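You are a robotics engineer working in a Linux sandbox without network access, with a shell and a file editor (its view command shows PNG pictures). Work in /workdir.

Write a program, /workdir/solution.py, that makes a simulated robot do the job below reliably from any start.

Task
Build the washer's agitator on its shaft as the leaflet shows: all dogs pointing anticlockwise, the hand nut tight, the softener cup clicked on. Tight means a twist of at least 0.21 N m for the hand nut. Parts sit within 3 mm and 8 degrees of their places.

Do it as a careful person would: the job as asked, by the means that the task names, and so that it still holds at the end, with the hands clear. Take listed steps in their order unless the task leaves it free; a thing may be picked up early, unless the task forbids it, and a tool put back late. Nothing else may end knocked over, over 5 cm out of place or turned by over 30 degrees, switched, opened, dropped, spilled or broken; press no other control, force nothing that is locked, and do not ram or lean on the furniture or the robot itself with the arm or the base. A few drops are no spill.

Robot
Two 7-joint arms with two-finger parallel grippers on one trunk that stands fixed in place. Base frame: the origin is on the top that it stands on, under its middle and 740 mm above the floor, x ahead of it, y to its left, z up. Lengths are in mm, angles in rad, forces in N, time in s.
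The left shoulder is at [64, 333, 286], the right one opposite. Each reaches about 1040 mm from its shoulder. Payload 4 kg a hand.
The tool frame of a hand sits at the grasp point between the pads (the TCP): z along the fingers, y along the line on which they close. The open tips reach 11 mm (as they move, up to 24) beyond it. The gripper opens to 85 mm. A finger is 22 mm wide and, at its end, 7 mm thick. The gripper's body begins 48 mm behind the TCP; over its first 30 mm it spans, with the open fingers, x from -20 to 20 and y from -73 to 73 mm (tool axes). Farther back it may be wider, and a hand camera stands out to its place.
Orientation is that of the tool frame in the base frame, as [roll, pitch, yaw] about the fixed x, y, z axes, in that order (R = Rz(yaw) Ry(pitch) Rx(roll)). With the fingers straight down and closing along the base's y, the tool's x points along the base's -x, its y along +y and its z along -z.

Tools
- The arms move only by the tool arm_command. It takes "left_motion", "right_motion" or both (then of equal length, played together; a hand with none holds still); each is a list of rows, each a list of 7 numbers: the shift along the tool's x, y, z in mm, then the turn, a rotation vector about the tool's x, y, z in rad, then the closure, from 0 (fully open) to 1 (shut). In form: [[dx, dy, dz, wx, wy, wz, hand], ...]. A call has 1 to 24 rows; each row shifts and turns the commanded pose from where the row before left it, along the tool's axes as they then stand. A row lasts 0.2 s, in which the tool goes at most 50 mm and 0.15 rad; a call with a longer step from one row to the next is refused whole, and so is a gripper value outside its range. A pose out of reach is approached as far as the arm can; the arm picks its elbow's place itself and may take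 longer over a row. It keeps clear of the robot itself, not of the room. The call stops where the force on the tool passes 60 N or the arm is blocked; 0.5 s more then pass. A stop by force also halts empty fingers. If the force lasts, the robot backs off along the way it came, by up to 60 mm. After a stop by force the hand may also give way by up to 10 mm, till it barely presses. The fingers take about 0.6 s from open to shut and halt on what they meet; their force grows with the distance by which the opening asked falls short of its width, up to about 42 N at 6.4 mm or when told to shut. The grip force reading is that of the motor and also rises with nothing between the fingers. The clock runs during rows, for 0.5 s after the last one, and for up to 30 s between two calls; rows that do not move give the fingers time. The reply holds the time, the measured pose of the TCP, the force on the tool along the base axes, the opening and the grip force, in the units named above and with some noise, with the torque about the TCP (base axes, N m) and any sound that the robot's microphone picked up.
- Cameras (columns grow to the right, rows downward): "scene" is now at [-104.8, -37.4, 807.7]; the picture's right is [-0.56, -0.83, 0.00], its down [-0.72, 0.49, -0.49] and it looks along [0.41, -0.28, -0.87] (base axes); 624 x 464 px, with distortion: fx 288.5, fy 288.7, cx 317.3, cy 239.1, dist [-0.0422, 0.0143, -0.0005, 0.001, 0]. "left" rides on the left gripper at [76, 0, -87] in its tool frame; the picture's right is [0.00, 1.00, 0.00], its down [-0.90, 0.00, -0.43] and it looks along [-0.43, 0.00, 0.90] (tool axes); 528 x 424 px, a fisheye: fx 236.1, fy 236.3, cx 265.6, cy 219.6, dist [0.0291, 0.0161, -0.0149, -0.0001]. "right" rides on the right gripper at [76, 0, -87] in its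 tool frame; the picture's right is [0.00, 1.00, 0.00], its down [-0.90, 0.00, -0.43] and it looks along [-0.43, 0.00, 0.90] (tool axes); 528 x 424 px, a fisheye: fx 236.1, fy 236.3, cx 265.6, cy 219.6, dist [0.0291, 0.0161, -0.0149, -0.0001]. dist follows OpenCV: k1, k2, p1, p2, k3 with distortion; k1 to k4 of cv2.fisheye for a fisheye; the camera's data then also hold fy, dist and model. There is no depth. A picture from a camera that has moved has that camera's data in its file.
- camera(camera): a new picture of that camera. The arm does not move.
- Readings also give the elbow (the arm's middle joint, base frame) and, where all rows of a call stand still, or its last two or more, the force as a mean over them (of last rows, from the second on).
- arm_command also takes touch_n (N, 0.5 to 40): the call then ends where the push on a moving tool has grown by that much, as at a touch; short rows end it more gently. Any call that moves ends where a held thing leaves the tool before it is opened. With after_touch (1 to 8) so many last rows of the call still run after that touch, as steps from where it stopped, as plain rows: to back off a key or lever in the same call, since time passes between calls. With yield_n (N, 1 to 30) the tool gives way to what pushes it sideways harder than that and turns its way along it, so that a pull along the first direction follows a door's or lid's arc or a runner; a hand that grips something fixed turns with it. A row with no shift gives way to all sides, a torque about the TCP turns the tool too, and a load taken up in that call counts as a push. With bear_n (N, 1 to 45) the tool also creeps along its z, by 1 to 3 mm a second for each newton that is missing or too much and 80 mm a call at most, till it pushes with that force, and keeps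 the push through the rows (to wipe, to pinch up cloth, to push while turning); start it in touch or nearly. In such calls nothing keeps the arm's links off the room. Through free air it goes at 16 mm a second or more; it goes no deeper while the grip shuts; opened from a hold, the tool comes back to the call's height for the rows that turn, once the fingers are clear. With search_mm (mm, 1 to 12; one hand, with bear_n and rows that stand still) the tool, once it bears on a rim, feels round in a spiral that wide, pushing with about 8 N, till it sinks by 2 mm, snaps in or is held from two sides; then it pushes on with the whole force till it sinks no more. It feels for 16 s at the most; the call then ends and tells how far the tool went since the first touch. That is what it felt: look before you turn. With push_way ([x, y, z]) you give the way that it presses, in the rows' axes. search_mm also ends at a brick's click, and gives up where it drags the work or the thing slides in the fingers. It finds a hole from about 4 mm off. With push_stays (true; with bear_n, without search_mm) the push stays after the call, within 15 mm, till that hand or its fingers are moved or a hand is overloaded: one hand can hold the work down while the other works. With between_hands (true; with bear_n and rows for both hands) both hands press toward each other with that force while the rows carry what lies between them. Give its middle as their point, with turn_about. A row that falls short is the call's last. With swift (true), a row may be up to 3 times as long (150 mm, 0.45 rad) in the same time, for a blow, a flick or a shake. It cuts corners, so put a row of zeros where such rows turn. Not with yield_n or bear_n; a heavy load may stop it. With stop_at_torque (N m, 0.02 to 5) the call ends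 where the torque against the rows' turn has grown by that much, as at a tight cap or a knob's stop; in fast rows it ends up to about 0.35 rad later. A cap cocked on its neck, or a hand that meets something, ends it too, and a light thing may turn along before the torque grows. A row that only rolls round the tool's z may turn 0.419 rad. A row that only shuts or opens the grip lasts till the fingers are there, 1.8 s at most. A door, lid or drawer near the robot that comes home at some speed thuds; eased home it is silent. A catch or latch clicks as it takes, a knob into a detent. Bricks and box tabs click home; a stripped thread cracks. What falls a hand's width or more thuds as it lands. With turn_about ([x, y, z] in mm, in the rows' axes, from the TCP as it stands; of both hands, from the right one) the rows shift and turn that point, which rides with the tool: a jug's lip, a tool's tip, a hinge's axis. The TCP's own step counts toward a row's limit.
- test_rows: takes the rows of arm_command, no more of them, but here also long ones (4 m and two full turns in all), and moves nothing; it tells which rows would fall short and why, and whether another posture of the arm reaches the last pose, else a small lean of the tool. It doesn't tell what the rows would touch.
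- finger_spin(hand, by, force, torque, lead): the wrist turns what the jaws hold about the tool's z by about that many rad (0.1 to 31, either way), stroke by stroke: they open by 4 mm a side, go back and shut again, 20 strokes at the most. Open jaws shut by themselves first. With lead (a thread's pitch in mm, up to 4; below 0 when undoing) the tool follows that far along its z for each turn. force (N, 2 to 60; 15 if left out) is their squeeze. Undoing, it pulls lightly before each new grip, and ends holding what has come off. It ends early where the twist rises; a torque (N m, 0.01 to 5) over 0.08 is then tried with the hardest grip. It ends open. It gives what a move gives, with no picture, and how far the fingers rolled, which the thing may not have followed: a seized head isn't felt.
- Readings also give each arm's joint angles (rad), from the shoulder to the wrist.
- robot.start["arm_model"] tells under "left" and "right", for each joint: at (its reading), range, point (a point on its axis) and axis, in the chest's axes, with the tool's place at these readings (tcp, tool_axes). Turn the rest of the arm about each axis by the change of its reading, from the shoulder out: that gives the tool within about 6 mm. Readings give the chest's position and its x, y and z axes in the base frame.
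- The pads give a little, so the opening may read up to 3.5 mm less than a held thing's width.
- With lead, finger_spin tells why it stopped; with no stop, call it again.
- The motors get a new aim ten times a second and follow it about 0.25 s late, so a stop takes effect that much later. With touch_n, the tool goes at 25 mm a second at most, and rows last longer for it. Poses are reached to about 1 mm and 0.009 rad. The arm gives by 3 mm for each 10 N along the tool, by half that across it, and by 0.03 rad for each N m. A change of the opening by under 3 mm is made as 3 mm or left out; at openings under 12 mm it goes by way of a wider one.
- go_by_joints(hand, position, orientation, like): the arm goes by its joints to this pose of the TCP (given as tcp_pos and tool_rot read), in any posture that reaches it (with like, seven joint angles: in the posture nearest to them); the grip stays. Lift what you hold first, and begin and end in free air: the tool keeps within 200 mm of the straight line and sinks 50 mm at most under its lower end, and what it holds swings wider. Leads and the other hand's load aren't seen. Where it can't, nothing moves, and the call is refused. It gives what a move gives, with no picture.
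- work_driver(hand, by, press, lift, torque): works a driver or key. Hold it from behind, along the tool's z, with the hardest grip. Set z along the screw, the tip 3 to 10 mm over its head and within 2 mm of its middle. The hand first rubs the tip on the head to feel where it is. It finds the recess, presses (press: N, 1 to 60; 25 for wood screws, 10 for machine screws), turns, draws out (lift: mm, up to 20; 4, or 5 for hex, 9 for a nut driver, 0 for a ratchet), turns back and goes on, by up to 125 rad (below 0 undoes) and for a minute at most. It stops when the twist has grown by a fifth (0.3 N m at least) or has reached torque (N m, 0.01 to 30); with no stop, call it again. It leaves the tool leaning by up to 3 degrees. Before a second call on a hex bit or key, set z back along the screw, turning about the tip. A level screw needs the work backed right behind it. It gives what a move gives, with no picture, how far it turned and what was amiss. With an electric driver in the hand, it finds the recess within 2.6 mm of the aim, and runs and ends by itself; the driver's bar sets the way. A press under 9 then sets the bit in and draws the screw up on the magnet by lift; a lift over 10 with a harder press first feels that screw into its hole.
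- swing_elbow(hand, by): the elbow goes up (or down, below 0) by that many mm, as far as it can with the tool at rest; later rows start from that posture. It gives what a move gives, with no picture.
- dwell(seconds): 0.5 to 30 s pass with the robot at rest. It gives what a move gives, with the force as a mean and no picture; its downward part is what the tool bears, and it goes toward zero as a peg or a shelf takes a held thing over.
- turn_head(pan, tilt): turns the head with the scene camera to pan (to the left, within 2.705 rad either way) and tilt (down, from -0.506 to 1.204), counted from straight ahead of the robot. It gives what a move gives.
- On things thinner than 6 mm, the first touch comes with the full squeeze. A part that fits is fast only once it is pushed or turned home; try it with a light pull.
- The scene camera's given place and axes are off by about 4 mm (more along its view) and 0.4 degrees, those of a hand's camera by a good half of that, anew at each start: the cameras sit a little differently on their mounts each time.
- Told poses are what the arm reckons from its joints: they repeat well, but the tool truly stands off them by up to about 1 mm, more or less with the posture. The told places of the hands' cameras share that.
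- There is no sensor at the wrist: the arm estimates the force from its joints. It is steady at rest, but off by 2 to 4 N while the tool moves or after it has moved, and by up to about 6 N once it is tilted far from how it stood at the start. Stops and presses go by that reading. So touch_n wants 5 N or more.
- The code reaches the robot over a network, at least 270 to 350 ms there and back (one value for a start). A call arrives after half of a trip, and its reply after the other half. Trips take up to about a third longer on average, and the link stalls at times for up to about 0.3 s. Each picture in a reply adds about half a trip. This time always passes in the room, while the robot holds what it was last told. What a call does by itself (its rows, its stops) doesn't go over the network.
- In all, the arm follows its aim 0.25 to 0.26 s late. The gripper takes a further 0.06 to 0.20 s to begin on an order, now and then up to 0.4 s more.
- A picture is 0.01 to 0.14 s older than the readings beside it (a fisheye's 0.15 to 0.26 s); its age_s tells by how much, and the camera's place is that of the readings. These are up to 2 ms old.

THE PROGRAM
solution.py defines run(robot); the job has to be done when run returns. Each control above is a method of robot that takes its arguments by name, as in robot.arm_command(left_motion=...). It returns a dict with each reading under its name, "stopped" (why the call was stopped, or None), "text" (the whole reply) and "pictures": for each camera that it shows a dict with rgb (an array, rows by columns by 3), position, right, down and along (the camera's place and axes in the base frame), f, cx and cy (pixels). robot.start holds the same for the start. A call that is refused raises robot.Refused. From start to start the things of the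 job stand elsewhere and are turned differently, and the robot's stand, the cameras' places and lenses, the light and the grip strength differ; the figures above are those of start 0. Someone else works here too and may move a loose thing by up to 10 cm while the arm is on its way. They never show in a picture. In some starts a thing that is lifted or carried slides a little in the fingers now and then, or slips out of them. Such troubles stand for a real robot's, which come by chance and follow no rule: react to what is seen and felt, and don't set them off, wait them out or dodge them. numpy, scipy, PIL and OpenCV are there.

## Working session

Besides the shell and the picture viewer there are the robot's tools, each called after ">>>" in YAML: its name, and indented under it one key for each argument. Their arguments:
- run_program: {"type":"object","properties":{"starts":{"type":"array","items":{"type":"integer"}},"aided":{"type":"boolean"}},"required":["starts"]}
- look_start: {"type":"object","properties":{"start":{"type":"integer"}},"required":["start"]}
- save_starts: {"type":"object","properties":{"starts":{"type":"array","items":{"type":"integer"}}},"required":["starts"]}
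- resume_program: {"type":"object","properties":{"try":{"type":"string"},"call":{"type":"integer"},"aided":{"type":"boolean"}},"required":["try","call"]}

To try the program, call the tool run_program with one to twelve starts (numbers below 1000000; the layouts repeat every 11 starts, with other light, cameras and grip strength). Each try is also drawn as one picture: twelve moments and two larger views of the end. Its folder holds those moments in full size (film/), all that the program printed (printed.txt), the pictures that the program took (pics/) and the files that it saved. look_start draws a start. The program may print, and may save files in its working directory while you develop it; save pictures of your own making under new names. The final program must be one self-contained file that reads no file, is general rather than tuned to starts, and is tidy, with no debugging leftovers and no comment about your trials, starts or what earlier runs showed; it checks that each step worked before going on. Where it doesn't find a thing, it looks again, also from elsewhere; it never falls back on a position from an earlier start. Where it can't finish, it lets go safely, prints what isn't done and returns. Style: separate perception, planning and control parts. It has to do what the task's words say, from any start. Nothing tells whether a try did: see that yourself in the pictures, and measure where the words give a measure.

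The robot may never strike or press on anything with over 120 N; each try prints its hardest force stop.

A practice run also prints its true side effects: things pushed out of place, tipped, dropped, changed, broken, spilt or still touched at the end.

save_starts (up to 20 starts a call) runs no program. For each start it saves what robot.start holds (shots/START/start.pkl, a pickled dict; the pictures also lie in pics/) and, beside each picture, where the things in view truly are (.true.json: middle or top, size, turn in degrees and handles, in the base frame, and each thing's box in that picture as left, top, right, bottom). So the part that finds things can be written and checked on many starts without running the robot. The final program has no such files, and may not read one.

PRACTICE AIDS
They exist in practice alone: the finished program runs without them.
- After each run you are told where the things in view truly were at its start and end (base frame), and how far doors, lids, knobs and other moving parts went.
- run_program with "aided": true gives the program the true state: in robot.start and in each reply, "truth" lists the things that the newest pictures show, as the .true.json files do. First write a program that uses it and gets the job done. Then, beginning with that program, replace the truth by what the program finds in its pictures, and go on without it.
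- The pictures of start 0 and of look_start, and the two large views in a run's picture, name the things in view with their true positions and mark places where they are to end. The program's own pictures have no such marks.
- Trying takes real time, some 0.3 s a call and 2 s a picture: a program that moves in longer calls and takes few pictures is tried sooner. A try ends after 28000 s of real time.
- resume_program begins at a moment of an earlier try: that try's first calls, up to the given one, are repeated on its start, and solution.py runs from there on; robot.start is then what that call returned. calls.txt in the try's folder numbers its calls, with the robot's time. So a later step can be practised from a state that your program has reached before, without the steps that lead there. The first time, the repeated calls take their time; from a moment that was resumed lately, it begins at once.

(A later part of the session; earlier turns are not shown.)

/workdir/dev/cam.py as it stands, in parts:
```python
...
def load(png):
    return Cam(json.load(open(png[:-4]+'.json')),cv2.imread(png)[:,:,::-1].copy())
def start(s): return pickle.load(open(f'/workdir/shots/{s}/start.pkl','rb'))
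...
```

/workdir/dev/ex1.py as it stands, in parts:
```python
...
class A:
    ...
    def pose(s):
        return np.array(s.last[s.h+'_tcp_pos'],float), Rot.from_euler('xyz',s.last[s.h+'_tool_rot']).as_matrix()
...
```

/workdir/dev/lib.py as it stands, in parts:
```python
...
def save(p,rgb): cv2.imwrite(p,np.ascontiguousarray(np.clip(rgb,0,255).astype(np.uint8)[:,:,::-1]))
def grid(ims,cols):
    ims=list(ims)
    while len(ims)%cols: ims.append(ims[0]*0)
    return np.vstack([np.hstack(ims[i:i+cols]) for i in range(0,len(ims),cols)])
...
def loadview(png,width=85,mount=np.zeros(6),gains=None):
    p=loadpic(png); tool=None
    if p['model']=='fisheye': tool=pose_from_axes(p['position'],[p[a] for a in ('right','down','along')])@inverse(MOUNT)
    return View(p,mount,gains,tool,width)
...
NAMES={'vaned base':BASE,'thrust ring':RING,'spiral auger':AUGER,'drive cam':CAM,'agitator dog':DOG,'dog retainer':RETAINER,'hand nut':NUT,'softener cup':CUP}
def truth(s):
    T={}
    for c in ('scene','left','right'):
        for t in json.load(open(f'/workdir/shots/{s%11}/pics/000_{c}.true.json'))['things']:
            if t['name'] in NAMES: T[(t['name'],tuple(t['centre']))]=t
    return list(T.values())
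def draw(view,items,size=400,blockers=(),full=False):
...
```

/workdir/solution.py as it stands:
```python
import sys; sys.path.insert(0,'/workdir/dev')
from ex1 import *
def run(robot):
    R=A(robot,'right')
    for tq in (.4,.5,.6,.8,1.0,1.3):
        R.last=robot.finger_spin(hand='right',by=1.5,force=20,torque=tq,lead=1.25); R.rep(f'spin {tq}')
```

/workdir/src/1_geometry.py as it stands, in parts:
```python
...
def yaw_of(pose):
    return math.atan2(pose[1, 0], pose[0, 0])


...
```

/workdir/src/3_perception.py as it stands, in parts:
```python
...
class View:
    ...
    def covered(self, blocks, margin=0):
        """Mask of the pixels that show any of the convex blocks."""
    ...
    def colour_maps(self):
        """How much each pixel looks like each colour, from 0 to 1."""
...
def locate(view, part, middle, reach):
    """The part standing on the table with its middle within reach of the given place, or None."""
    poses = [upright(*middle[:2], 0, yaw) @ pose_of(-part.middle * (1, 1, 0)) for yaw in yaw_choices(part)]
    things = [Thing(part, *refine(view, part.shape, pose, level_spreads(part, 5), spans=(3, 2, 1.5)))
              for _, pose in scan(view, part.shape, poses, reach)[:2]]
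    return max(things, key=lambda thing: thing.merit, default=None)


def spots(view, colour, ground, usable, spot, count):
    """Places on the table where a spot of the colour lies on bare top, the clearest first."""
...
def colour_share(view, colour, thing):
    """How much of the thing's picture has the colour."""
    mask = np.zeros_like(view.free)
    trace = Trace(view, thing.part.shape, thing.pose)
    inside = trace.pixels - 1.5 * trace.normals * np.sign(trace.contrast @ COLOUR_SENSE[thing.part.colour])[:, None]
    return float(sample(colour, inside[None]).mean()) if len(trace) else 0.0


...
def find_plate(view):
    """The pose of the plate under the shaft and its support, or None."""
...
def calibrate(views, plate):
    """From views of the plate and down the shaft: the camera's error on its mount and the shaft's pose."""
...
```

View /workdir/start0/pics/000_scene.png

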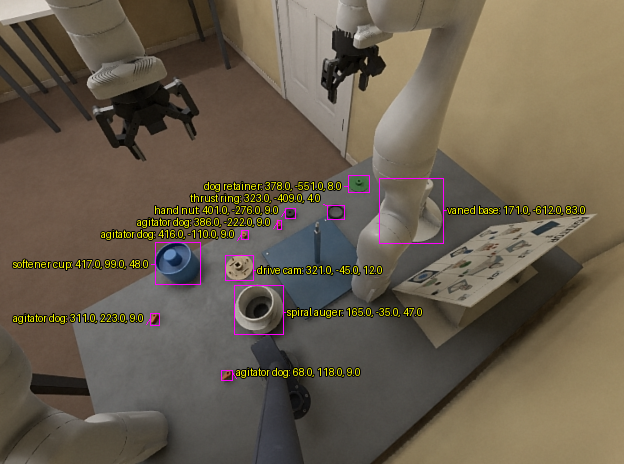

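```bash
cd /workdir; ls runs; ls runs/009*/ runs/009*/pics; cat shots/0/pics/000_scene.true.json | head -c 3500; python3 -c "
import pickle
s=pickle.load(open('shots/0/start.pkl','rb'))
print(s.keys()); print(s['arm_model']); print({k:v for k,v in s['pictures']['right'].items() if k!='rgb'})"
```

```text
002_start1
003_start0
004_start0
005_start4
006_start4
007_start0
008_start0
009_start0
010_start0
011_start0
012_start0
013_start0
014_start0
015_start0
016_start0
017_start0
018_start0
runs/009_start0/:
calls.txt
film
film.png
pics
printed.txt
solution.py

runs/009_start0/pics:
000_left.json
000_left.png
000_right.json
000_right.png
000_scene.json
000_scene.png
005_right.json
005_right.png
008_right.json
008_right.png
012_right.json
012_right.png
016_right.json
016_right.png
019_right.json
019_right.png
023_right.json
023_right.png
069_right.json
069_right.png
072_right.json
072_right.png
080_left.json
080_left.png
084_left.json
084_left.png
087_left.json
087_left.png
{"time_s": 0.0, "things": [{"name": "vaned base", "centre": [171.0, -612.0, 83.0], "size": [207.0, 207.0, 165.0], "yaw": 70.0, "tilt": 0, "foot_top_z": [0.0, 165.0], "box": [379, 178, 443, 243]}, {"name": "thrust ring", "centre": [323.0, -409.0, 4.0], "size": [58.0, 58.0, 8.0], "yaw": 33.0, "tilt": 0, "foot_top_z": [0.0, 8.0], "box": [327, 205, 344, 219]}, {"name": "spiral auger", "centre": [165.0, -35.0, 47.0], "size": [128.0, 128.0, 94.0], "yaw": 94.0, "tilt": 0, "foot_top_z": [0.0, 94.0], "box": [234, 285, 283, 334]}, {"name": "drive cam", "centre": [321.0, -45.0, 12.0], "size": [82.0, 82.0, 24.0], "yaw": 97.0, "tilt": 0, "foot_top_z": [0.0, 25.0], "box": [225, 255, 253, 280]}, {"name": "agitator dog", "centre": [68.0, 118.0, 9.0], "size": [13.0, 28.0, 18.0], "yaw": 15.0, "tilt": 0, "foot_top_z": [0.0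, 18.0], "box": [221, 370, 232, 380]}, {"name": "agitator dog", "centre": [386.0, -222.0, 9.0], "size": [13.0, 28.0, 18.0], "yaw": -106.0, "tilt": 0, "foot_top_z": [0.0, 18.0], "box": [277, 220, 281, 229]}, {"name": "agitator dog", "centre": [311.0, 223.0, 9.0], "size": [13.0, 28.0, 18.0], "yaw": 51.0, "tilt": 0, "foot_top_z": [0.0, 18.0], "box": [150, 313, 159, 325]}, {"name": "agitator dog", "centre": [416.0, -110.0, 9.0], "size": [13.0, 28.0, 18.0], "yaw": -92.0, "tilt": 0, "foot_top_z": [0.0, 18.0], "box": [241, 230, 248, 239]}, {"name": "dog retainer", "centre": [378.0, -551.0, 8.0], "size": [76.0, 76.0, 16.0], "yaw": -159.0, "tilt": 0, "foot_top_z": [0.0, 16.0], "box": [348, 175, 369, 192]}, {"name": "hand nut", "centre": [401.0, -276.0, 9.0], "size": [32.0, 32.0, 17.0], "yaw": -53.0, "tilt": 0, "foot_top_z": [0.0, 17.0], "box": [285, 208, 295, 218]}, {"name": "softener cup", "centre": [417.0, 99.0, 48.0], "size": [102.0, 102.0, 97.0], "yaw": 148.0, "tilt": 0, "foot_top_z": [0.0, 97.0], "box": [155, 242, 200, 284]}]}dict_keys(['stopped', 'text', 't', 'left_tcp_pos', 'left_tool_rot', 'left_contact_force', 'left_moment', 'left_grip_width', 'left_grasp_force', 'left_joint angles', 'left_elbow', 'right_tcp_pos', 'right_tool_rot', 'right_contact_force', 'right_moment', 'right_grip_width', 'right_grasp_force', 'right_joint angles', 'right_elbow', 'chest position', 'chest axes', 'head pan, tilt', 'pictures', 'arm_model'])
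{'left': {'at': [0.89186, 0.46181, 0.05603, 0.78976, -0.02618, 1.89054, 2.29144], 'range': [[-3.05433, 3.05433], [-2.19911, 2.19911], [-3.05433, 3.05433], [0.03491, 2.53073], [-3.05433, 3.05433], [-2.04204, 2.04204], [-3.05433, 3.05433]], 'point': [[60.0, 330.0, -128.3], [64.2, 333.4, 0.0], [128.0, 264.4, 188.4], [182.1, 187.2, 376.6], [308.0, 34.3, 441.9], [374.2, -41.4, 475.2], [374.0, -41.5, 307.7]], 'axis': [[0.0, 0.0, -1.0], [0.7783, 0.6279, 0.0], [0.2798, -0.3468, 0.8952], [0.7456, 0.6659, 0.0249], [0.6265, -0.7132, 0.3143], [0.7513, 0.6599, 0.0], [-0.0001, 0.0, -1.0]], 'slides': [False, False, False, False, False, False, False], 'tcp': [374.0, -41.5, 165.7], 'tool_axes': [[-1.0, -0.0001, 0.0001], [-0.0001, 1.0, 0.0], [-0.0001, 0.0, -1.0]]}, 'right': {'at': [0.23265, 0.13945, 0.76131, 1.52088, -0.0939, 1.51844, -2.61189], 'range': [[-3.05433, 3.05433], [-2.19911, 2.19911], [-3.05433, 3.05433], [0.03491, 2.53073], [-3.05433, 3.05433], [-2.04204, 2.04204], [-3.05433, 3.05433]], 'point': [[60.0, -330.0, -128.3], [61.2, -335.2, 0.0], [91.2, -334.7, 208.4], [122.8, -322.4, 416.1], [305.7, -421.9, 404.8], [397.1, -475.1, 399.4], [397.2, -475.4, 232.0]], 'axis': [[0.0, 0.0, 1.0], [-0.2306, 0.973, 0.0], [-0.1352, -0.0321, -0.9903], [0.4978, 0.862, -0.0959], [-0.8624, 0.5037, 0.0511], [0.5043, 0.8636, -0.0022], [-0.0001, 0.0026, 1.0]], 'slides': [False, False, False, False, False, False, False], 'tcp': [397.3, -475.8, 89.9], 'tool_axes': [[-1.0, -0.0012, -0.0001], [-0.0012, 1.0, -0.0026], [0.0001, -0.0026, -1.0]]}}
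{'position': array([ 322.7, -475.7,  463.2]), 'right': array([-0.0012,  1.    , -0.0015]), 'down': array([0.9029, 0.0017, 0.4301]), 'along': array([ 4.301e-01, -8.000e-04, -9.029e-01]), 'f': 236.1, 'cx': 265.6, 'cy': 219.6, 'fy': 236.3, 'dist': array([ 0.0291,  0.0161, -0.0149, -0.0001]), 'model': 'fisheye', 'age_s': 0.246}
```

```bash
cd /workdir/dev; cat > t2.py <<'E'
from lib import *
for s in range(11):
    T={}
    for c in ('scene','left','right'):
        for t in json.load(open(f'/workdir/shots/{s}/pics/000_{c}.true.json'))['things']: T[(t['name'],tuple(t['centre']))]=t
    st=pickle.load(open(f'../shots/{s}/start.pkl','rb'))
    print(s,'L',st['left_tcp_pos'],'R',st['right_tcp_pos'],'chest',st['chest position'],st['arm_model']['right']['point'][0],st['arm_model']['left']['point'][0],st['head pan, tilt'])
    print('   ',[(t['name'].split()[-1],int(t['centre'][0]),int(t['centre'][1])) for t in T.values()])
E
python3 t2.py
cat > t3.py <<'E'
from lib import *
fs=sorted(glob.glob('../runs/009_start0/pics/*_right.png'))
vs=[loadview(f) for f in fs]
for f,v in zip(fs,vs): print(f[-13:],v.tool[:3,3].round(),round(yaw_of(v.tool)/DEG),v.lens.eye.round())
pl=find_plate(vs[0]); print(pl)
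t0=time.time()
m,sh,su=calibrate(vs[1:],pl[0]); print(m.round(4),sh[:3,3],yaw_of(sh)/DEG,su,time.time()-t0)
E
python3 t3.py; cat ../runs/009_start0/solution.py
```

```text
0 L [374.1, -41.6, 451.5] R [397.2, -475.9, 375.6] chest [0.0, -0.1, 285.8] [60.0, -330.0, -128.3] [60.0, 330.0, -128.3] [-0.595, 1.056]
    [('base', 171, -612), ('ring', 323, -409), ('auger', 165, -35), ('cam', 321, -45), ('dog', 68, 118), ('dog', 386, -222), ('dog', 311, 223), ('dog', 416, -110), ('retainer', 378, -551), ('nut', 401, -276), ('cup', 417, 99)]
1 L [459.1, -24.5, 410.8] R [327.3, -322.4, 405.1] chest [0.1, -0.0, 285.7] [60.0, -330.0, -128.3] [60.0, 330.0, -128.3] [-0.515, 1.173]
    [('base', 187, -560), ('ring', 404, -223), ('auger', 136, 12), ('cam', 366, -56), ('dog', 388, 173), ('dog', 234, -29), ('dog', 318, 114), ('dog', 430, -154), ('retainer', 379, -556), ('nut', 379, 95), ('cup', 201, 236)]
2 L [457.8, -43.6, 401.6] R [341.1, -485.7, 401.9] chest [0.0, -0.3, 285.8] [60.0, -330.0, -128.3] [60.0, 330.0, -128.3] [-0.464, 1.175]
    [('base', 196, -531), ('ring', 377, -250), ('auger', 242, 17), ('cam', 407, -9), ('dog', 390, -124), ('dog', 317, -77), ('dog', 25, -208), ('dog', 358, 93), ('retainer', 367, -478), ('nut', 411, -346), ('cup', 140, 195)]
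3 L [459.7, -3.6, 375.7] R [295.3, -455.1, 443.3] chest [-0.1, 0.1, 285.9] [60.0, -330.0, -128.3] [60.0, 330.0, -128.3] [-0.588, 1.201]
    [('base', 165, -662), ('ring', 410, -284), ('auger', 143, -9), ('cam', 375, -30), ('dog', 420, 94), ('dog', 341, 123), ('dog', 249, -42), ('dog', 392, 185), ('retainer', 387, -425), ('nut', 390, -169), ('cup', 8, 138)]
4 L [376.5, -4.5, 466.4] R [316.6, -333.4, 448.4] chest [-0.1, 0.2, 285.9] [60.0, -330.0, -128.3] [60.0, 330.0, -128.3] [-0.642, 1.201]
    [('base', 65, -567), ('ring', 305, -302), ('auger', 161, 14), ('cam', 303, -87), ('dog', 63, -100), ('dog', -93, 27), ('dog', 265, -215), ('dog', 298, 6), ('retainer', 292, -452), ('nut', 133, -418), ('cup', 233, 166)]
5 L [459.2, -26.3, 375.9] R [368.5, -507.5, 420.6] chest [-0.1, 0.0, 285.8] [60.0, -330.0, -128.3] [60.0, 330.0, -128.3] [-0.627, 1.148]
    [('base', 205, -593), ('ring', 360, -354), ('auger', 130, -38), ('cam', 361, -70), ('dog', 320, 158), ('dog', 233, -72), ('dog', 368, -268), ('dog', 234, -115), ('retainer', 428, -520), ('nut', 402, -169), ('cup', 165, 180)]
6 L [458.1, -41.9, 407.5] R [261.4, -378.4, 497.5] chest [0.0, -0.1, 285.6] [60.0, -330.0, -128.3] [60.0, 330.0, -128.3] [-0.609, 1.201]
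    [('base', 197, -617), ('ring', 399, -327), ('auger', 60, 146), ('cam', 312, -41), ('dog', 393, -179), ('dog', 406, -39), ('dog', 379, -224), ('dog', 318, 133), ('retainer', 406, -446), ('nut', 82, -74), ('cup', 221, 105)]
7 L [459.4, -17.6, 376.0] R [355.6, -410.4, 448.3] chest [-0.2, 0.0, 285.7] [60.0, -330.0, -128.3] [60.0, 330.0, -128.3] [-0.475, 1.201]
    [('base', 182, -548), ('ring', 391, -313), ('auger', 193, 15), ('cam', 408, 29), ('dog', 358, -75), ('dog', 355, 164), ('dog', 209, 170), ('dog', 393, 227), ('retainer', 396, -447), ('nut', 314, 41), ('cup', 114, 170)]
8 L [459.0, -17.0, 403.3] R [290.4, -356.3, 475.0] chest [-0.2, 0.0, 285.8] [60.0, -330.0, -128.3] [60.0, 330.0, -128.3] [-0.384, 1.15]
    [('base', 206, -544), ('ring', 394, -278), ('auger', 193, -77), ('cam', 357, -29), ('dog', 396, -152), ('dog', 334, 75), ('dog', 311, 136), ('dog', 68, -62), ('retainer', 395, -461), ('nut', 402, 168), ('cup', 122, 194)]
9 L [459.6, -3.7, 376.1] R [345.8, -419.0, 455.8] chest [0.1, 0.0, 285.9] [60.0, -330.0, -128.3] [60.0, 330.0, -128.3] [-0.497, 1.131]
    [('base', 165, -526), ('ring', 399, -286), ('auger', 152, -24), ('cam', 340, -35), ('dog', 357, 105), ('dog', 348, 179), ('dog', 356, -121), ('dog', 278, 79), ('retainer', 357, -398), ('nut', 381, -209), ('cup', 180, 170)]
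10 L [454.6, -67.9, 376.0] R [328.9, -432.2, 437.9] chest [0.1, -0.1, 285.8] [60.0, -330.0, -128.3] [60.0, 330.0, -128.3] [-0.627, 1.086]
    [('base', 188, -579), ('ring', 395, -275), ('auger', 140, -3), ('cam', 363, -62), ('dog', 359, 147), ('dog', 261, 37), ('dog', 282, 158), ('dog', 206, -101), ('retainer', 403, -519), ('nut', 272, -56), ('cup', 121, 194)]
000_right.png [ 399. -476.  376.] -180 [ 323. -476.  463.]
005_right.png [ 261. -215.  381.] 30 [ 327. -177.  468.]
008_right.png [ 143. -200.  260.] -40 [ 201. -249.  346.]
012_right.png [ 201. -250.  261.] 30 [ 267. -212.  348.]
016_right.png [ 214. -324.  261.] 100 [ 201. -250.  348.]
019_right.png [ 200. -249.  260.] 100 [ 187. -174.  347.]
023_right.png [ 201. -249.  260.] -40 [ 260. -298.  346.]
069_right.png [252.   0. 300.] 0 [327.   1. 387.]
072_right.png [ 201. -100.  301.] -45 [ 272. -172.  356.]
(array([[ 9.99997502e-01,  2.23536039e-03,  0.00000000e+00,
         2.02713936e+02],
       [-2.23536039e-03,  9.99997502e-01,  0.00000000e+00,
        -2.53206536e+02],
       [ 0.00000000e+00,  0.00000000e+00,  1.00000000e+00,
         0.00000000e+00],
       [ 0.00000000e+00,  0.00000000e+00,  0.00000000e+00,
         1.00000000e+00]]), 0.8403361344537815)
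[ 5.690e-01 -7.723e-01  1.343e-01  2.000e-04  3.400e-03  3.100e-03] [ 202.09810353 -249.76737971    0.        ] 0.009382847442761535 0.8857142857142857 0.08481931686401367
import numpy as np, math
from scipy.spatial.transform import Rotation as Rot
def down(yaw, tilt=0.0):
    """tool down, x axis towards heading yaw (deg); tilt leans the fingers toward -x of the tool"""
    a=math.radians(yaw)
    x=np.array([math.cos(a),math.sin(a),0]); z=np.array([0,0,-1.0])
    R=np.stack([x,np.cross(z,x),z],1)
    return R@Rot.from_rotvec([0,-math.radians(tilt),0]).as_matrix()
class B:
    def __init__(s,robot):
        s.r=robot; s.last=robot.start; s.g={'left':0.0,'right':0.0}
    def pose(s,h):
        return np.array(s.last[h+'_tcp_pos'],float), Rot.from_euler('xyz',s.last[h+'_tool_rot']).as_matrix()
    def call(s,name,**k):
        r=getattr(s.r,name)(**k)
        if 'left_tcp_pos' in r: s.last=r
        return r
    def rows(s,h,p,R=None,g=None,step=45,n=None):
        p0,R0=s.pose(h); p=np.array(p,float); R=R0 if R is None else R
        if g is not None: s.g[h]=g
        w=Rot.from_matrix(R0.T@R).as_rotvec()
        n=n or max(1,math.ceil(np.linalg.norm(p-p0)/step),math.ceil(np.linalg.norm(w)/0.14))
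        out=[]
        for i in range(n):
            Ri=R0@Rot.from_rotvec(w*i/n).as_matrix()
            out.append([*map(float,Ri.T@(p-p0)/n),*map(float,w/n),s.g[h]])
        return out
    def move(s,h,p,R=None,g=None,step=45,n=None,**k):
        rows=s.rows(h,p,R,g,step,n)
        for i in range(0,len(rows),24):
            r=s.call('arm_command',**{h+'_motion':rows[i:i+24]},**k)
        s.rep(h,p,r); return r
    def rep(s,h,p,r):
        print(h,'to',np.round(p,1),'at',r[h+'_tcp_pos'],r[h+'_tool_rot'],'F',r[h+'_contact_force'],'w',r[h+'_grip_width'],'q',r[h+'_joint angles'],r['stopped'],list(r.get('pictures',{})),'t',r['t'])
    def joints(s,h,p,R,like=None):
        k={} if like is None else {'like':like}
        r=s.call('go_by_joints',hand=h,position=[float(v) for v in p],orientation=[float(v) for v in Rot.from_matrix(R).as_euler('xyz')],**k)
        s.rep(h,p,r); return r
    def pic(s,c):
        r=s.r.camera(camera=c); print('pic',c); return r
def run(robot):
    b=B(robot)
    def steps(h,n,row,k=1,**kw):
        p0=b.pose(h)[0]; out=[]
        for i in range(n):
            r=b.call('arm_command',**{h+'_motion':[row]*k},**kw); out.append(np.round(b.pose(h)[0]-p0,1).tolist()+[round(v,3) for v in r[h+'_tool_rot']])
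        print(h,row,k,kw); [print('    ',o) for o in out]
    b.joints('left',[450,350,400],down(0),[0,0.3,0,1.2,0,1.6,0])
    h='right'
    b.joints(h,[260,-215,380],down(30),[0.5,-0.2,0,1.8,0,1.5,0]); b.pic(h)
    for y in (-40,30,100):
        a=math.radians(y)
        b.move(h,[200-76*math.cos(a)*(y!=30),-249-76*math.sin(a)*(y!=30),260],down(y)); b.call('dwell',seconds=.5); b.pic(h)
    b.move(h,[200,-249,260],down(100)); b.call('dwell',seconds=.5); b.pic(h)
    b.move(h,[200,-249,260],down(-40)); b.call('dwell',seconds=.5); b.pic(h)
    b.move(h,[200,-249,320],down(30))
    steps(h,12,[0,0,1,0,0,0,0]); steps(h,6,[0,0,1,0,0,0,0],4); steps(h,6,[0,0,4,0,0,0,0],1,touch_n=8)
    for z in (200,170,150,130):
        print(z,robot.test_rows(right_motion=b.rows(h,[200,-249,z]))['text'])
    for y in (-170,-120,-90,-60,120,150,180):
        print(y,robot.test_rows(right_motion=b.rows(h,[200,-249,200],down(y),n=8))['text'])
    b.move(h,[260,-215,380],down(30))
    b.move(h,[250,0,300],down(0)); b.pic(h)
    b.move(h,[200,-100,300],down(-45,20)); b.pic(h)
    b.move(h,[300,-300,380],down(0))
    b.move(h,[340,-610,400],down(-45))
    h='left'
    b.move(h,[300,-150,330],down(-60))
    for y in (-130,-60,10):
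        a=math.radians(y)
        b.move(h,[200-76*math.cos(a)*(y!=10),-249-76*math.sin(a)*(y!=10),260],down(y)); b.call('dwell',seconds=.5); b.pic(h)
    b.move(h,[200,-249,320],down(0))
    steps(h,12,[0,0,1,0,0,0,0]); steps(h,6,[0,0,1,0,0,0,0],4); steps(h,6,[0,0,4,0,0,0,0],1,touch_n=8)
    r=b.call('arm_command',left_motion=[[0,0,4,0,0,0,0]]*24,touch_n=6); print(r['text'])
    b.move(h,[200,-249,320],down(0))
```

```bash
cd /workdir/runs; for r in 010 011; do echo == $r; sed -n '/def run/,$p' ${r}_start0/solution.py; cut -c1-260 ${r}_start0/printed.txt; done
```

```text
== 010
def run(robot):
    import os; print(os.path.exists('/workdir/dev/cam.py'))
    L=A(robot,'left'); R=A(robot,'right')
    L.joints([450,350,400],down(0),[0,0.3,0,1.2,0,1.6,0])
    B=np.array([172.3,-613,0])
    R.joints(B+Z*300,down(-20),[-1.1,0.1,0,1.6,0,1.5,0]); R.pic()
    R.grip(70)
    R.go(B+Z*175); R.pic(); R.grip(0); R.pic()
    R.dz(20,step=10); R.pic(); R.dz(235,step=30); R.pic()
    L.joints([520,-330,130],down(30,60),None) if False else None
    R.move([260,-480,430],down(-20),step=30); R.move(S+Z*430,down(0),step=30); R.pic(); R.pic('scene')
    R.go(S+Z*415); R.pic()
    R.move(S+Z*185+(R.p-R.pose()[0]),step=5,touch_n=10,tag='insert'); R.pic(); R.pic('scene')
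True
joints left aim [450. 350. 400.] at [449.7, 349.9, 400.6] [-3.141, -0.004, -0.005] F [1.9, -1.3, -0.2] M [0.28, 0.19, -0.01] w 85.3 0.0 t 7.4
joints right aim [ 172.3 -613.   300. ] at [171.8, -613.3, 299.7] [-3.14, -0.002, -0.349] F [1.5, -0.3, 0.4] M [0.14, 0.12, -0.03] w 85.3 0.2 t 18.3
grip right aim [ 172.3 -613.   300. ] at [171.9, -613.3, 299.7] [-3.14, -0.002, -0.349] F [1.6, -0.1, 0.3] M [0.11, 0.14, -0.04] w 69.9 0.1 t 21.6
settled 0 right aim [ 172.3 -613.   175. ] at [172.4, -613.2, 175.1] [-3.138, 0.0, -0.348] F [-0.5, -0.8, 0.5] M [-0.09, -0.18, 0.11] w 70.5 0.1 t 23.1
grip right aim [ 172.3 -613.   175. ] at [171.9, -612.5, 175.2] [-3.14, -0.002, -0.348] F [-0.4, -0.1, -0.3] M [-0.29, -0.14, -0.06] w 43.7 41.7 t 27.2
 right aim [ 172.3 -613.   195. ] at [171.9, -612.8, 195.1] [-3.14, -0.002, -0.349] F [-0.3, -1.5, -2.0] M [-0.03, -0.04, -0.08] w 43.7 41.9 t 30.3
 right aim [ 172.3 -613.   430. ] at [172.1, -612.2, 430.4] [-3.14, 0.0, -0.349] F [1.5, -1.4, -4.9] M [-0.03, 0.3, -0.29] w 43.7 41.8 t 34.5
 right aim [ 260. -480.  430.] at [260.2, -479.8, 429.5] [-3.138, -0.002, -0.349] F [0.8, -1.1, -4.8] M [-0.06, -0.16, -0.06] w 43.7 41.8 t 38.6
 right aim [ 201.8 -250.2  430. ] at [201.7, -250.2, 429.5] [-3.14, 0.002, 0.004] F [0.5, -2.1, -4.3] M [0.06, 0.07, 0.01] w 43.2 42.3 t 41.2
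settled 0 right aim [ 201.8 -250.2  415. ] at [201.9, -250.4, 414.6] [-3.14, 0.002, 0.004] F [0.2, -1.1, -3.9] M [0.07, 0.06, 0.05] w 43.2 41.3 t 46.0
insert right aim [ 202.1 -250.6  407. ] at [202.1, -250.6, 407.0] [-3.142, 0.0, 0.004] F [0.0, -0.5, -2.3] M [-0.23, -0.04, 0.15] w 43.2 42.0 t 49.5 stopped in row 4 (right hand): the force on the tool changed by as much as was asked; the commanded pose now li
== 011
def run(robot):
    L=A(robot,'left'); R=A(robot,'right')
    L.joints([300,0,260],down(-110,-70),None); L.pic()
    R.pic()
    R.move([260,-480,430],down(-20),step=30); R.pic()
    R.move([300,-330,430],down(0),step=30); R.pic(); L.pic()
    R.move([300,-200,430],down(0),step=30); R.pic(); L.pic()
    R.move(S+Z*430,down(0),step=10); R.pic(); L.pic()
    R.go(S+Z*415); R.pic()
    R.move(S+Z*185+(R.p-R.pose()[0]),step=5,touch_n=10,tag='insert'); R.pic(); L.pic()
joints left aim [300.   0. 260.] at [300.4, 0.2, 259.7] [-3.133, -1.222, -1.927] F [0.5, 0.7, -1.6] M [-0.29, 0.25, 0.1] w 85.3 0.0 q [-0.572, 0.883, -1.133, 2.155, -0.792, 0.651, 2.239] t 43.2
 right aim [ 260. -480.  430.] at [260.3, -479.2, 429.5] [3.142, 0.0, -0.351] F [0.6, -1.1, -5.7] M [0.02, 0.17, -0.2] w 43.7 41.8 q [-1.381, -0.169, -0.567, 1.587, -0.091, 1.696, 0.457] t 49.0
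 right aim [ 300. -330.  430.] at [300.3, -330.2, 429.3] [3.141, -0.003, -0.002] F [0.8, -0.3, -3.0] M [-0.26, 0.11, -0.29] w 43.7 41.6 q [-1.244, -0.295, -0.819, 1.602, -0.218, 1.737, 0.408] t 53.0
 right aim [ 300. -200.  430.] at [299.8, -200.1, 428.9] [3.141, -0.005, -0.004] F [0.3, 0.6, -4.3] M [-0.17, -0.1, 0.13] w 43.7 41.3 q [-1.26, -0.438, -1.047, 1.538, -0.389, 1.812, 0.154] t 58.6
 right aim [ 201.8 -250.2  430. ] at [202.2, -249.7, 430.3] [-3.133, -0.005, -0.005] F [4.4, 1.3, -2.9] M [0.58, 0.08, -0.28] w 43.7 41.9 q [-0.942, -0.564, -0.541, 1.724, -0.305, 1.899, 0.367] t 65.6
settled 0 right aim [ 201.8 -250.2  415. ] at [201.6, -250.0, 414.8] [3.141, 0.002, 0.0] F [0.8, -0.1, -2.8] M [0.07, -0.18, -0.04] w 43.7 41.4 q [-0.939, -0.574, -0.555, 1.775, -0.304, 1.859, 0.37] t 70.4 the right upper arm leant on something, up to 5 N
insert right aim [ 201.7 -250.9  187.6] at [201.7, -250.9, 187.6] [3.14, 0.007, 0.004] F [2.7, 0.2, -2.8] M [0.09, 0.41, -0.08] w 43.7 41.3 q [-1.105, -0.559, -0.963, 2.429, -0.503, 1.115, 0.464] t 83.4 stopped in row 22 (right hand): the force on the tool cha
```

```bash
cd /workdir/runs; for r in 015 016 017; do echo == $r; sed -n '/def run/,$p' ${r}_start0/solution.py; grep -v settled ${r}_start0/printed.txt | cut -c1-220 | tail -32; done
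```

```text
== 015
def run(robot):
    L=A(robot,'left'); R=A(robot,'right')
    L.joints([450,450,400],down(0),[0,0.3,0,1.2,0,1.6,0])
    for D,yaw,hd,ph,hp in (((317.6,218),51,-39,90,0),((71,111),15,105,180,-90)):
        D=np.array([*D,0]); R.move([R.p[0],R.p[1],290]); az=math.atan2(D[1]+330,D[0]-60)
        R.joints(D+Z*290,down(hd),[az,.4,0,1.3,0,1.4,math.radians(hd)-az]); R.grip(24); R.move(D+Z*60)
        x=fit([Cam(R.pic())],dog,dict(x=D[0],y=D[1],yaw=yaw,**ER),['x','y','yaw'],(6,4,2,2)); D=np.array([x['x'],x['y'],0])
        R.go(D+Z*35); R.pic(); R.grip(0); R.pic()
        R.dz(250); R.pic()
        P=S+31.2*np.array([math.cos(math.radians(ph)),math.sin(math.radians(ph)),0])
        R.joints([268,-212,290],down(hp),[0.52,-0.2,0,1.9,0,1.4,math.radians(hp)-.52])
        R.move(P+Z*285); R.go(P+Z*245); R.pic()
        R.dz(-35,step=2,touch_n=6); R.pic()
        R.grip(18); R.pic(); R.dz(50,step=10); R.pic()
    R.move(S+Z*270,down(0)); R.go(S+Z*255-[76,0,0]); R.pic(); R.dz(40)
    C=np.array([379.5,-552.1,0])
    R.joints(C+Z*280,down(-30),[-.6,0.2,0,1.6,0,1.4,0])
    R.grip(38); R.move(C+Z*80); R.go(C+Z*29.5); R.pic(); R.grip(0); R.pic()
    R.dz(250); R.pic()
    R.joints([268,-212,290],down(30),[0.52,-0.2,0,1.9,0,1.4,0])
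    L.joints([390,-130,200],down(-148,-70))
    R.go(S+Z*270); R.pic()
    R.dz(-50,step=3,touch_n=8); R.pic(); L.pic()
    R.grip(34); R.dz(70,step=15); R.pic(); L.pic()
grip right aim [318.  218.6  35. ] at [318.0, 218.5, 35.0] [3.14, 0.0, -0.681] F [2.8, -0.1, 0.0] w 12.7 42.1 t 372.6
 right aim [318.  218.6 285. ] at [318.1, 218.5, 286.7] [3.142, 0.0, -0.682] F [2.5, -1.5, 1.4] w 12.7 41.5 t 376.7
joints right aim [ 268. -212.  290.] at [267.3, -212.2, 289.6] [3.14, 0.0, -0.005] F [2.1, -0.3, 0.1] w 12.7 41.9 t 383.1
 right aim [ 201.8 -219.   285. ] at [201.5, -219.7, 284.6] [3.14, 0.002, -0.005] F [0.5, 0.5, 1.1] w 12.7 41.8 t 384.5
 right aim [ 201.4 -218.6  218.8] at [201.4, -218.6, 218.8] [3.14, 0.0, -0.005] F [0.4, 0.3, 1.8] w 12.7 42.2 t 392.6 stopped in row 16 (right hand): the force on the tool changed by as much as was asked; the commanded p
grip right aim [ 201.4 -218.6  218.8] at [201.5, -218.1, 219.0] [3.14, 0.0, 0.003] F [0.3, 2.4, 1.0] w 17.7 0.1 t 395.9
 right aim [ 201.4 -218.6  268.8] at [200.8, -219.2, 269.2] [3.14, -0.002, 0.003] F [1.6, -0.9, -0.9] w 17.9 0.1 t 399.6
 right aim [ 201.4 -218.6  290. ] at [201.4, -219.7, 290.0] [3.14, 0.0, 0.003] F [1.9, 0.4, -1.0] w 17.7 0.0 t 402.6
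joints right aim [ 71. 111. 290.] at [70.5, 111.1, 289.6] [3.142, -0.002, 1.834] F [-0.5, -1.1, 0.5] w 17.7 0.1 t 406.2
grip right aim [ 71. 111. 290.] at [70.9, 110.9, 289.7] [-3.14, -0.004, 1.833] F [-0.6, -1.4, 0.6] w 23.7 0.1 t 407.7
 right aim [ 71. 111.  60.] at [70.9, 111.0, 59.7] [-3.14, -0.002, 1.833] F [0.6, 0.1, 0.4] w 23.7 0.1 t 409.8
{'x': 70.94, 'y': 111.56, 'yaw': 13.98}
 med res [0.27]
grip right aim [ 70.9 111.6  35. ] at [70.6, 111.1, 35.1] [-3.14, -0.004, 1.834] F [1.0, 0.4, 0.1] w 12.7 41.6 t 416.2
 right aim [ 70.9 111.6 285. ] at [71.2, 111.6, 286.1] [3.14, 0.002, 1.833] F [1.1, 0.7, -0.8] w 12.7 41.3 t 420.3
joints right aim [ 268. -212.  290.] at [268.0, -212.2, 290.2] [3.14, 0.0, -1.569] F [1.1, 0.4, -0.7] w 12.7 41.6 t 430.0
 right aim [ 170.6 -250.2  285. ] at [170.7, -249.5, 284.7] [3.14, 0.0, -1.569] F [1.6, 0.3, -0.3] w 12.7 42.4 t 432.2
 right aim [ 170.8 -249.5  218.8] at [170.8, -249.5, 218.8] [3.14, 0.002, -1.569] F [-1.6, 1.8, -0.2] w 12.7 41.9 t 439.4 stopped in row 17 (right hand): the force on the tool changed by as much as was asked; the command
grip right aim [ 170.8 -249.5  218.8] at [170.5, -249.5, 219.2] [3.14, 0.002, -1.567] F [-3.1, 2.6, 0.7] w 17.7 0.1 t 442.7
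 right aim [ 170.8 -249.5  268.8] at [171.0, -249.9, 268.5] [3.14, 0.002, -1.569] F [1.6, 1.6, -1.2] w 17.7 0.0 t 446.6
 right aim [ 201.8 -250.2  270. ] at [202.2, -250.7, 269.8] [-3.14, 0.004, -0.002] F [0.5, -0.3, -0.9] w 17.7 0.1 t 451.8
 right aim [ 125.8 -249.2  295.3] at [125.1, -249.8, 295.4] [-3.138, 0.002, -0.003] F [1.1, 0.6, -0.8] w 17.7 0.1 t 462.0
joints right aim [ 379.5 -552.1  280. ] at [378.9, -552.3, 280.0] [-3.138, -0.002, -0.518] F [0.6, -0.9, -0.8] w 17.7 0.1 t 466.6
grip right aim [ 379.5 -552.1  280. ] at [379.1, -551.9, 280.1] [-3.138, -0.002, -0.527] F [0.0, -1.4, -1.1] w 37.7 0.1 t 468.1
 right aim [ 379.5 -552.1   80. ] at [378.6, -552.0, 80.2] [-3.138, 0.0, -0.527] F [1.5, -1.4, -0.4] w 37.7 0.1 t 470.1
grip right aim [ 379.5 -552.1   29.5] at [379.3, -552.1, 29.3] [-3.138, -0.002, -0.525] F [1.4, -0.3, 0.5] w 23.7 41.6 t 474.6
 right aim [ 379.5 -552.1  279.5] at [378.4, -552.1, 280.1] [-3.14, -0.002, -0.527] F [1.2, 0.3, -1.0] w 23.7 41.6 t 478.5
joints right aim [ 268. -212.  290.] at [267.7, -212.1, 290.3] [3.14, -0.003, 0.522] F [0.5, -0.5, -0.9] w 23.7 41.7 t 483.6
joints left aim [ 390. -130.  200.] at [390.1, -130.3, 199.6] [3.126, -1.218, -2.567] F [-1.3, -0.9, -1.4] w 85.3 0.0 t 489.7
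 right aim [ 201.8 -250.1  245.6] at [201.8, -250.1, 245.6] [3.14, -0.003, 0.522] F [0.5, -0.3, -0.4] w 23.7 41.8 t 501.1 stopped in row 11 (right hand): the force on the tool changed by as much as was asked; the command
grip right aim [ 201.8 -250.1  245.6] at [201.9, -250.1, 245.6] [3.14, -0.003, 0.522] F [1.0, -0.3, -0.8] w 33.3 0.0 t 506.4
 right aim [ 201.8 -250.1  315.6] at [202.1, -250.7, 316.1] [-3.142, -0.005, 0.52] F [0.8, 0.5, 0.5] w 33.3 0.0 t 508.3
== 016
def run(robot):
    L=A(robot,'left'); R=A(robot,'right')
    L.move([470,60,330],down(-130,-70))
    C=np.array([402.6,-276.7,0])
    R.move(C+Z*300,down(10))
    R.grip(48); R.move(C+Z*80); R.go(C+Z*28); R.pic(); R.grip(0); R.pic()
    R.dz(250); R.pic()
    R.joints([268,-212,290],down(30),[0.52,-0.2,0,1.9,0,1.4,0])
    L.joints([390,-130,200],down(-148,-70))
    R.go(S+Z*270); R.pic()
    R.dz(-30,step=2,touch_n=6); R.pic(); L.pic()
    R.send([[0,0,0,0,0,0,1]]*3,bear_n=5); R.rep('bear')
    for i in range(5):
        R.last=robot.finger_spin(hand='right',by=12,force=20,torque=0.3,lead=1.25); R.rep('spin'); print(R.last['right_moment'],R.last['stopped'],[k for k in R.last if not k.startswith(('left','right'))]); R.pic(); L.pic()
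        if R.last['stopped']: break
 left aim [470.  60. 330.] at [470.0, 59.2, 329.6] [3.14, -1.219, -2.267] F [1.2, -1.8, -1.0] w 85.3 0.0 t 514.3
 right aim [ 402.6 -276.7  300. ] at [402.8, -277.0, 298.7] [3.14, 0.007, 0.176] F [1.3, 0.3, 0.2] w 33.3 0.0 t 516.3
grip right aim [ 402.6 -276.7  300. ] at [402.3, -276.7, 298.7] [3.138, 0.005, 0.178] F [1.3, 0.2, 0.2] w 48.4 0.1 t 517.8
 right aim [ 402.6 -276.7   80. ] at [401.7, -276.5, 79.2] [3.14, 0.007, 0.178] F [1.8, 1.0, -2.2] w 48.4 0.0 t 519.7
grip right aim [ 404.1 -277.6   29.2] at [402.7, -277.6, 27.8] [3.14, 0.005, 0.178] F [0.7, 0.6, 1.3] w 29.6 41.9 t 529.7
 right aim [ 404.1 -277.6  279.2] at [403.4, -277.2, 279.0] [3.138, 0.005, 0.178] F [1.4, -0.5, -1.8] w 29.6 42.7 t 533.7
joints right aim [ 268. -212.  290.] at [267.5, -212.2, 289.7] [3.141, 0.002, 0.522] F [1.8, -0.7, -1.3] w 29.6 42.5 t 537.5
joints left aim [ 390. -130.  200.] at [390.2, -129.8, 200.1] [-3.129, -1.222, -2.594] F [-1.0, -1.6, -0.6] w 85.3 0.0 t 540.7
 right aim [ 202.  -249.2  253.4] at [202.0, -249.2, 253.4] [3.141, 0.0, 0.522] F [2.1, 1.4, 1.3] w 29.6 42.2 t 546.9 stopped in row 11 (right hand): the force on the tool changed by as much as was asked; the commanded p
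bear right aim [ 202.  -249.3  253.4] at [202.0, -249.3, 253.4] [-3.14, 0.0, 0.522] F [1.8, 2.9, 5.9] w 29.6 41.6 t 552.0
spin right aim [ 202.  -249.3  253.4] at [200.5, -250.5, 252.6] [3.142, 0.004, -2.046] F [0.9, -0.5, 1.2] w 44.7 0.1 t 600.8 fingers rolled: 12.008 strokes: 5
[-0.05, 0.05, -0.05] None ['stopped', 'text', 't', 'chest position', 'chest axes', 'head pan, tilt', 'fingers rolled', 'strokes', 'pictures']
spin right aim [ 202.  -249.3  253.4] at [200.8, -250.4, 251.5] [3.128, 0.014, -1.494] F [1.1, -1.0, -0.6] w 44.7 0.1 t 662.7 fingers rolled: 12.008 strokes: 6
[0.19, 0.11, 0.05] None ['stopped', 'text', 't', 'chest position', 'chest axes', 'head pan, tilt', 'fingers rolled', 'strokes', 'pictures']
spin right aim [ 202.  -249.3  253.4] at [200.4, -251.4, 250.9] [-3.136, -0.014, 2.218] F [1.4, 0.0, 0.5] w 44.7 0.1 t 716.7 fingers rolled: 12.008 strokes: 5
[0.06, 0.16, 0.14] None ['stopped', 'text', 't', 'chest position', 'chest axes', 'head pan, tilt', 'fingers rolled', 'strokes', 'pictures']
spin right aim [ 202.  -249.3  253.4] at [200.6, -250.9, 250.5] [3.126, 0.0, -2.239] F [1.0, 0.4, 1.2] w 44.7 0.0 t 746.8 fingers rolled: 2.234 strokes: 3 stopped: the twist at the wrist rose to the torque asked for
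[-0.17, 0.23, -0.01] the twist at the wrist rose to the torque asked for ['stopped', 'text', 't', 'chest position', 'chest axes', 'head pan, tilt', 'fingers rolled', 'strokes', 'pictures']
spin right aim [ 202.  -249.3  253.4] at [200.6, -250.7, 250.4] [3.131, 0.0, -2.33] F [1.4, -0.6, -1.5] w 44.7 0.1 t 762.4 fingers rolled: 0.017 strokes: 2 stopped: the twist at the wrist rose to the torque asked for
[-0.14, 0.11, 0.11] the twist at the wrist rose to the torque asked for ['stopped', 'text', 't', 'chest position', 'chest axes', 'head pan, tilt', 'fingers rolled', 'strokes', 'pictures']
== 017
def run(robot):
    L=A(robot,'left'); R=A(robot,'right')
    R.dz(70)
    L.joints([450,450,400],down(0),[0,0.3,0,1.2,0,1.6,0])
    C=np.array([417.5,98.5,0])
    R.joints(C+Z*300,down(50),[.87,.4,0,1.3,0,1.4,0]); R.grip(48); R.move(C+Z*150)
    x=fit([Cam(R.pic())],cup,dict(x=C[0],y=C[1],**ER),['x','y'],(6,4,2,2)); C=np.array([x['x'],x['y'],0])
    R.go(C+Z*104); R.pic(); R.grip(0); R.pic()
    R.dz(270); R.pic()
    R.joints([268,-212,374],down(30),[0.52,-0.2,0,1.9,0,1.4,0])
    L.joints([390,-130,120],down(-148,-75))
    R.go(S+Z*360); R.pic(); L.pic()
    R.dz(-90,step=4,touch_n=8); R.pic(); L.pic()
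    for f in (10,20,30):
        R.send([[0,0,0,0,0,0,1]]*8,bear_n=f); R.rep('bear'); R.pic(); L.pic()
    R.dz(6,step=1,touch_n=8)
    R.grip(48); R.dz(60,step=15); R.pic(); L.pic()
 right aim [ 200.6 -250.6  320.4] at [200.2, -250.3, 320.8] [3.135, 0.002, -2.33] F [1.8, -0.9, -0.1] w 44.7 0.1 t 766.8
joints left aim [450. 450. 400.] at [449.9, 450.8, 399.8] [-3.14, -0.004, 0.0] F [-0.1, 0.0, 1.4] w 85.3 0.0 t 772.6
joints right aim [417.5  98.5 300. ] at [417.3, 98.5, 299.8] [3.14, 0.004, 0.876] F [1.5, 0.2, 0.4] w 44.7 0.1 t 779.3
grip right aim [417.5  98.5 300. ] at [417.6, 98.0, 300.0] [3.14, 0.002, 0.875] F [1.3, -0.2, 0.8] w 47.6 0.0 t 780.6
 right aim [417.5  98.5 150. ] at [417.9, 99.0, 150.1] [3.142, 0.004, 0.875] F [1.9, 0.0, 1.1] w 47.6 0.1 t 782.2
{'x': 418.47, 'y': 98.73}
 med res [0.27]
grip right aim [418.3  99.  104. ] at [417.9, 99.2, 104.4] [3.142, 0.002, 0.875] F [0.0, 0.3, -0.6] w 36.4 41.5 t 789.8
 right aim [418.3  99.  374. ] at [418.1, 98.2, 374.3] [3.14, 0.002, 0.875] F [0.5, 0.0, -0.7] w 36.4 42.1 t 793.8
joints right aim [ 268. -212.  374.] at [267.5, -212.0, 373.9] [3.142, -0.002, 0.525] F [0.2, 0.8, -1.1] w 36.4 41.2 t 799.3
joints left aim [ 390. -130.  120.] at [389.9, -129.9, 120.2] [-3.14, -1.307, -2.588] F [-1.0, -0.8, -1.3] w 85.3 0.0 t 804.9
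 right aim [ 202.1 -249.5  290.1] at [202.1, -249.5, 290.1] [-3.14, 0.0, 0.527] F [0.5, -2.0, 1.5] w 36.4 41.6 t 817.0 stopped in row 20 (right hand): the force on the tool changed by as much as was asked; the commanded 
bear right aim [ 202.3 -249.3  289.9] at [202.3, -249.3, 289.9] [3.142, 0.0, 0.527] F [-0.2, -2.0, 8.5] w 36.4 41.4 t 823.2
bear right aim [ 202.8 -249.4  288.8] at [202.8, -249.4, 288.8] [-3.14, 0.0, 0.527] F [-1.9, -3.9, 19.0] w 36.4 41.5 t 829.4 heard: snap
bear right aim [ 202.9 -249.1  288.7] at [202.9, -249.1, 288.7] [-3.141, -0.005, 0.525] F [-2.2, -5.0, 29.1] w 36.4 41.0 t 835.6
 right aim [ 201.8 -249.9  288.8] at [201.8, -249.9, 288.8] [-3.142, -0.004, 0.525] F [0.4, -1.6, 0.6] w 36.4 41.5 t 840.5 stopped in row 2 (right hand): the force on the tool changed by as much as was asked; the command
grip right aim [ 201.8 -249.9  288.8] at [201.9, -249.9, 288.8] [-3.142, -0.004, 0.525] F [0.6, -1.0, -0.2] w 47.6 0.1 t 842.0
 right aim [ 201.8 -249.9  348.8] at [201.7, -250.1, 349.0] [-3.142, -0.005, 0.525] F [0.7, -0.1, 0.9] w 47.6 0.2 t 843.6
```

```bash
cd /workdir/dev; grep -h "stopped in row" ../runs/01[0-7]*/printed.txt | sed 's/.*stopped in row//' | sort | uniq -c | head -20; cat > t4.py <<'E'
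from lib import *
ims=[]
for s in range(11,22):
  for cn in ('left','scene'):
    v=loadview(f'../shots/{s}/pics/000_{cn}.png')
    t=[t for t in truth(s) if NAMES[t['name']] is AUGER][0]
    maps=v.colour_maps(); usable=v.free&(1-v.covered(ROBOT_BLOCKS,1))
    sp=spots(v,maps['white'],maps['top'],usable,AUGER.spot,3)
    d=[round(float(np.hypot(*(p[:2]-t['centre'][:2])))) for p in sp]
    th=locate(v,AUGER,np.array(t['centre']),20)
    print(s,cn,d,None if th is None else (round(th.merit,2),(th.pose[:2,3]-t['centre'][:2]).round(1),round(colour_share(v,maps['white'],th),2)))
    if th and cn=='left': ims.append(draw(v,[(AUGER.shape,th.pose)],300))
save('../tmp/a.png',grid(ims,4))
E
python3 t4.py
```

```text
      1  1 (right hand): the force on the tool passed its limit at 62 N (the readings are from after the stop); the commanded pose is now the measured one
      1  1 (right hand): the force on the tool passed its limit at 76 N (the readings are from after the stop); the commanded pose is now the measured one
      2  11 (right hand): the force on the tool changed by as much as was asked; the commanded pose now lies on the row's line, as far along as the tool got
      1  15 (right hand): the force on the tool changed by as much as was asked; the commanded pose now lies on the row's line, as far along as the tool got
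      1  16 (right hand): the force on the tool changed by as much as was asked; the commanded pose now lies on the row's line, as far along as the tool got
      3  17 (right hand): the force on the tool changed by as much as was asked; the commanded pose now lies on the row's line, as far along as the tool got
      2  2 (right hand): the force on the tool changed by as much as was asked; the commanded pose now lies on the row's line, as far along as the tool got
      2  20 (right hand): the force on the tool changed by as much as was asked; the commanded pose now lies on the row's line, as far along as the tool got
      1  21 (right hand): the force on the tool changed by as much as was asked; the commanded pose now lies on the row's line, as far along as the tool got
      1  22 (right hand): the force on the tool changed by as much as was asked; the commanded pose now lies on the row's line, as far along as the tool got
      1  4 (right hand): the force on the tool changed by as much as was asked; the commanded pose now lies on the row's line, as far along as the tool got
11 left [509, 11, 419] (0.54, array([ 0.6, -3.7]), 1.0)
11 scene [777, 836, 883] (0.89, array([ 0.7, -0.9]), 0.78)
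12 left [504, 399, 269] None
12 scene [246, 415, 722] (0.88, array([-0.2,  4.2]), 0.96)
13 left [467, 522, 13] (0.8, array([-2.6,  3.2]), 1.0)
13 scene [593, 884, 366] (0.9, array([0.6, 4. ]), 0.87)
14 left [410, 22, 560] None
14 scene [823, 612, 682] (0.88, array([4.2, 5.1]), 0.92)
15 left [14, 334, 288] (0.37, array([0.6, 0.4]), 1.0)
15 scene [555, 653, 722] (0.92, array([ 3.3, -5. ]), 0.94)
16 left [486, 442, 304] None
16 scene [242, 430, 724] (0.96, array([1.2, 8.3]), 0.99)
17 left [700, 380, 352] None
17 scene [397, 882, 412] (0.79, array([ 5.7, -2.4]), 0.92)
18 left [531, 475, 356] (0.71, array([1.7, 1.1]), 1.0)
18 scene [94, 874, 246] (0.89, array([ 5.9, -0.7]), 0.93)
19 left [12, 396, 450] (0.61, array([-0.6, -2.3]), 1.0)
19 scene [172, 792, 626] (0.73, array([-0.4, -7.8]), 0.85)
20 left [438, 28, 420] None
20 scene [218, 653, 223] (0.91, array([-3.3,  5.5]), 0.89)
21 left [9, 493, 569] (0.55, array([1. , 1.5]), 0.99)
21 scene [548, 700, 840] (0.86, array([-8.9, -2. ]), 0.91)
```

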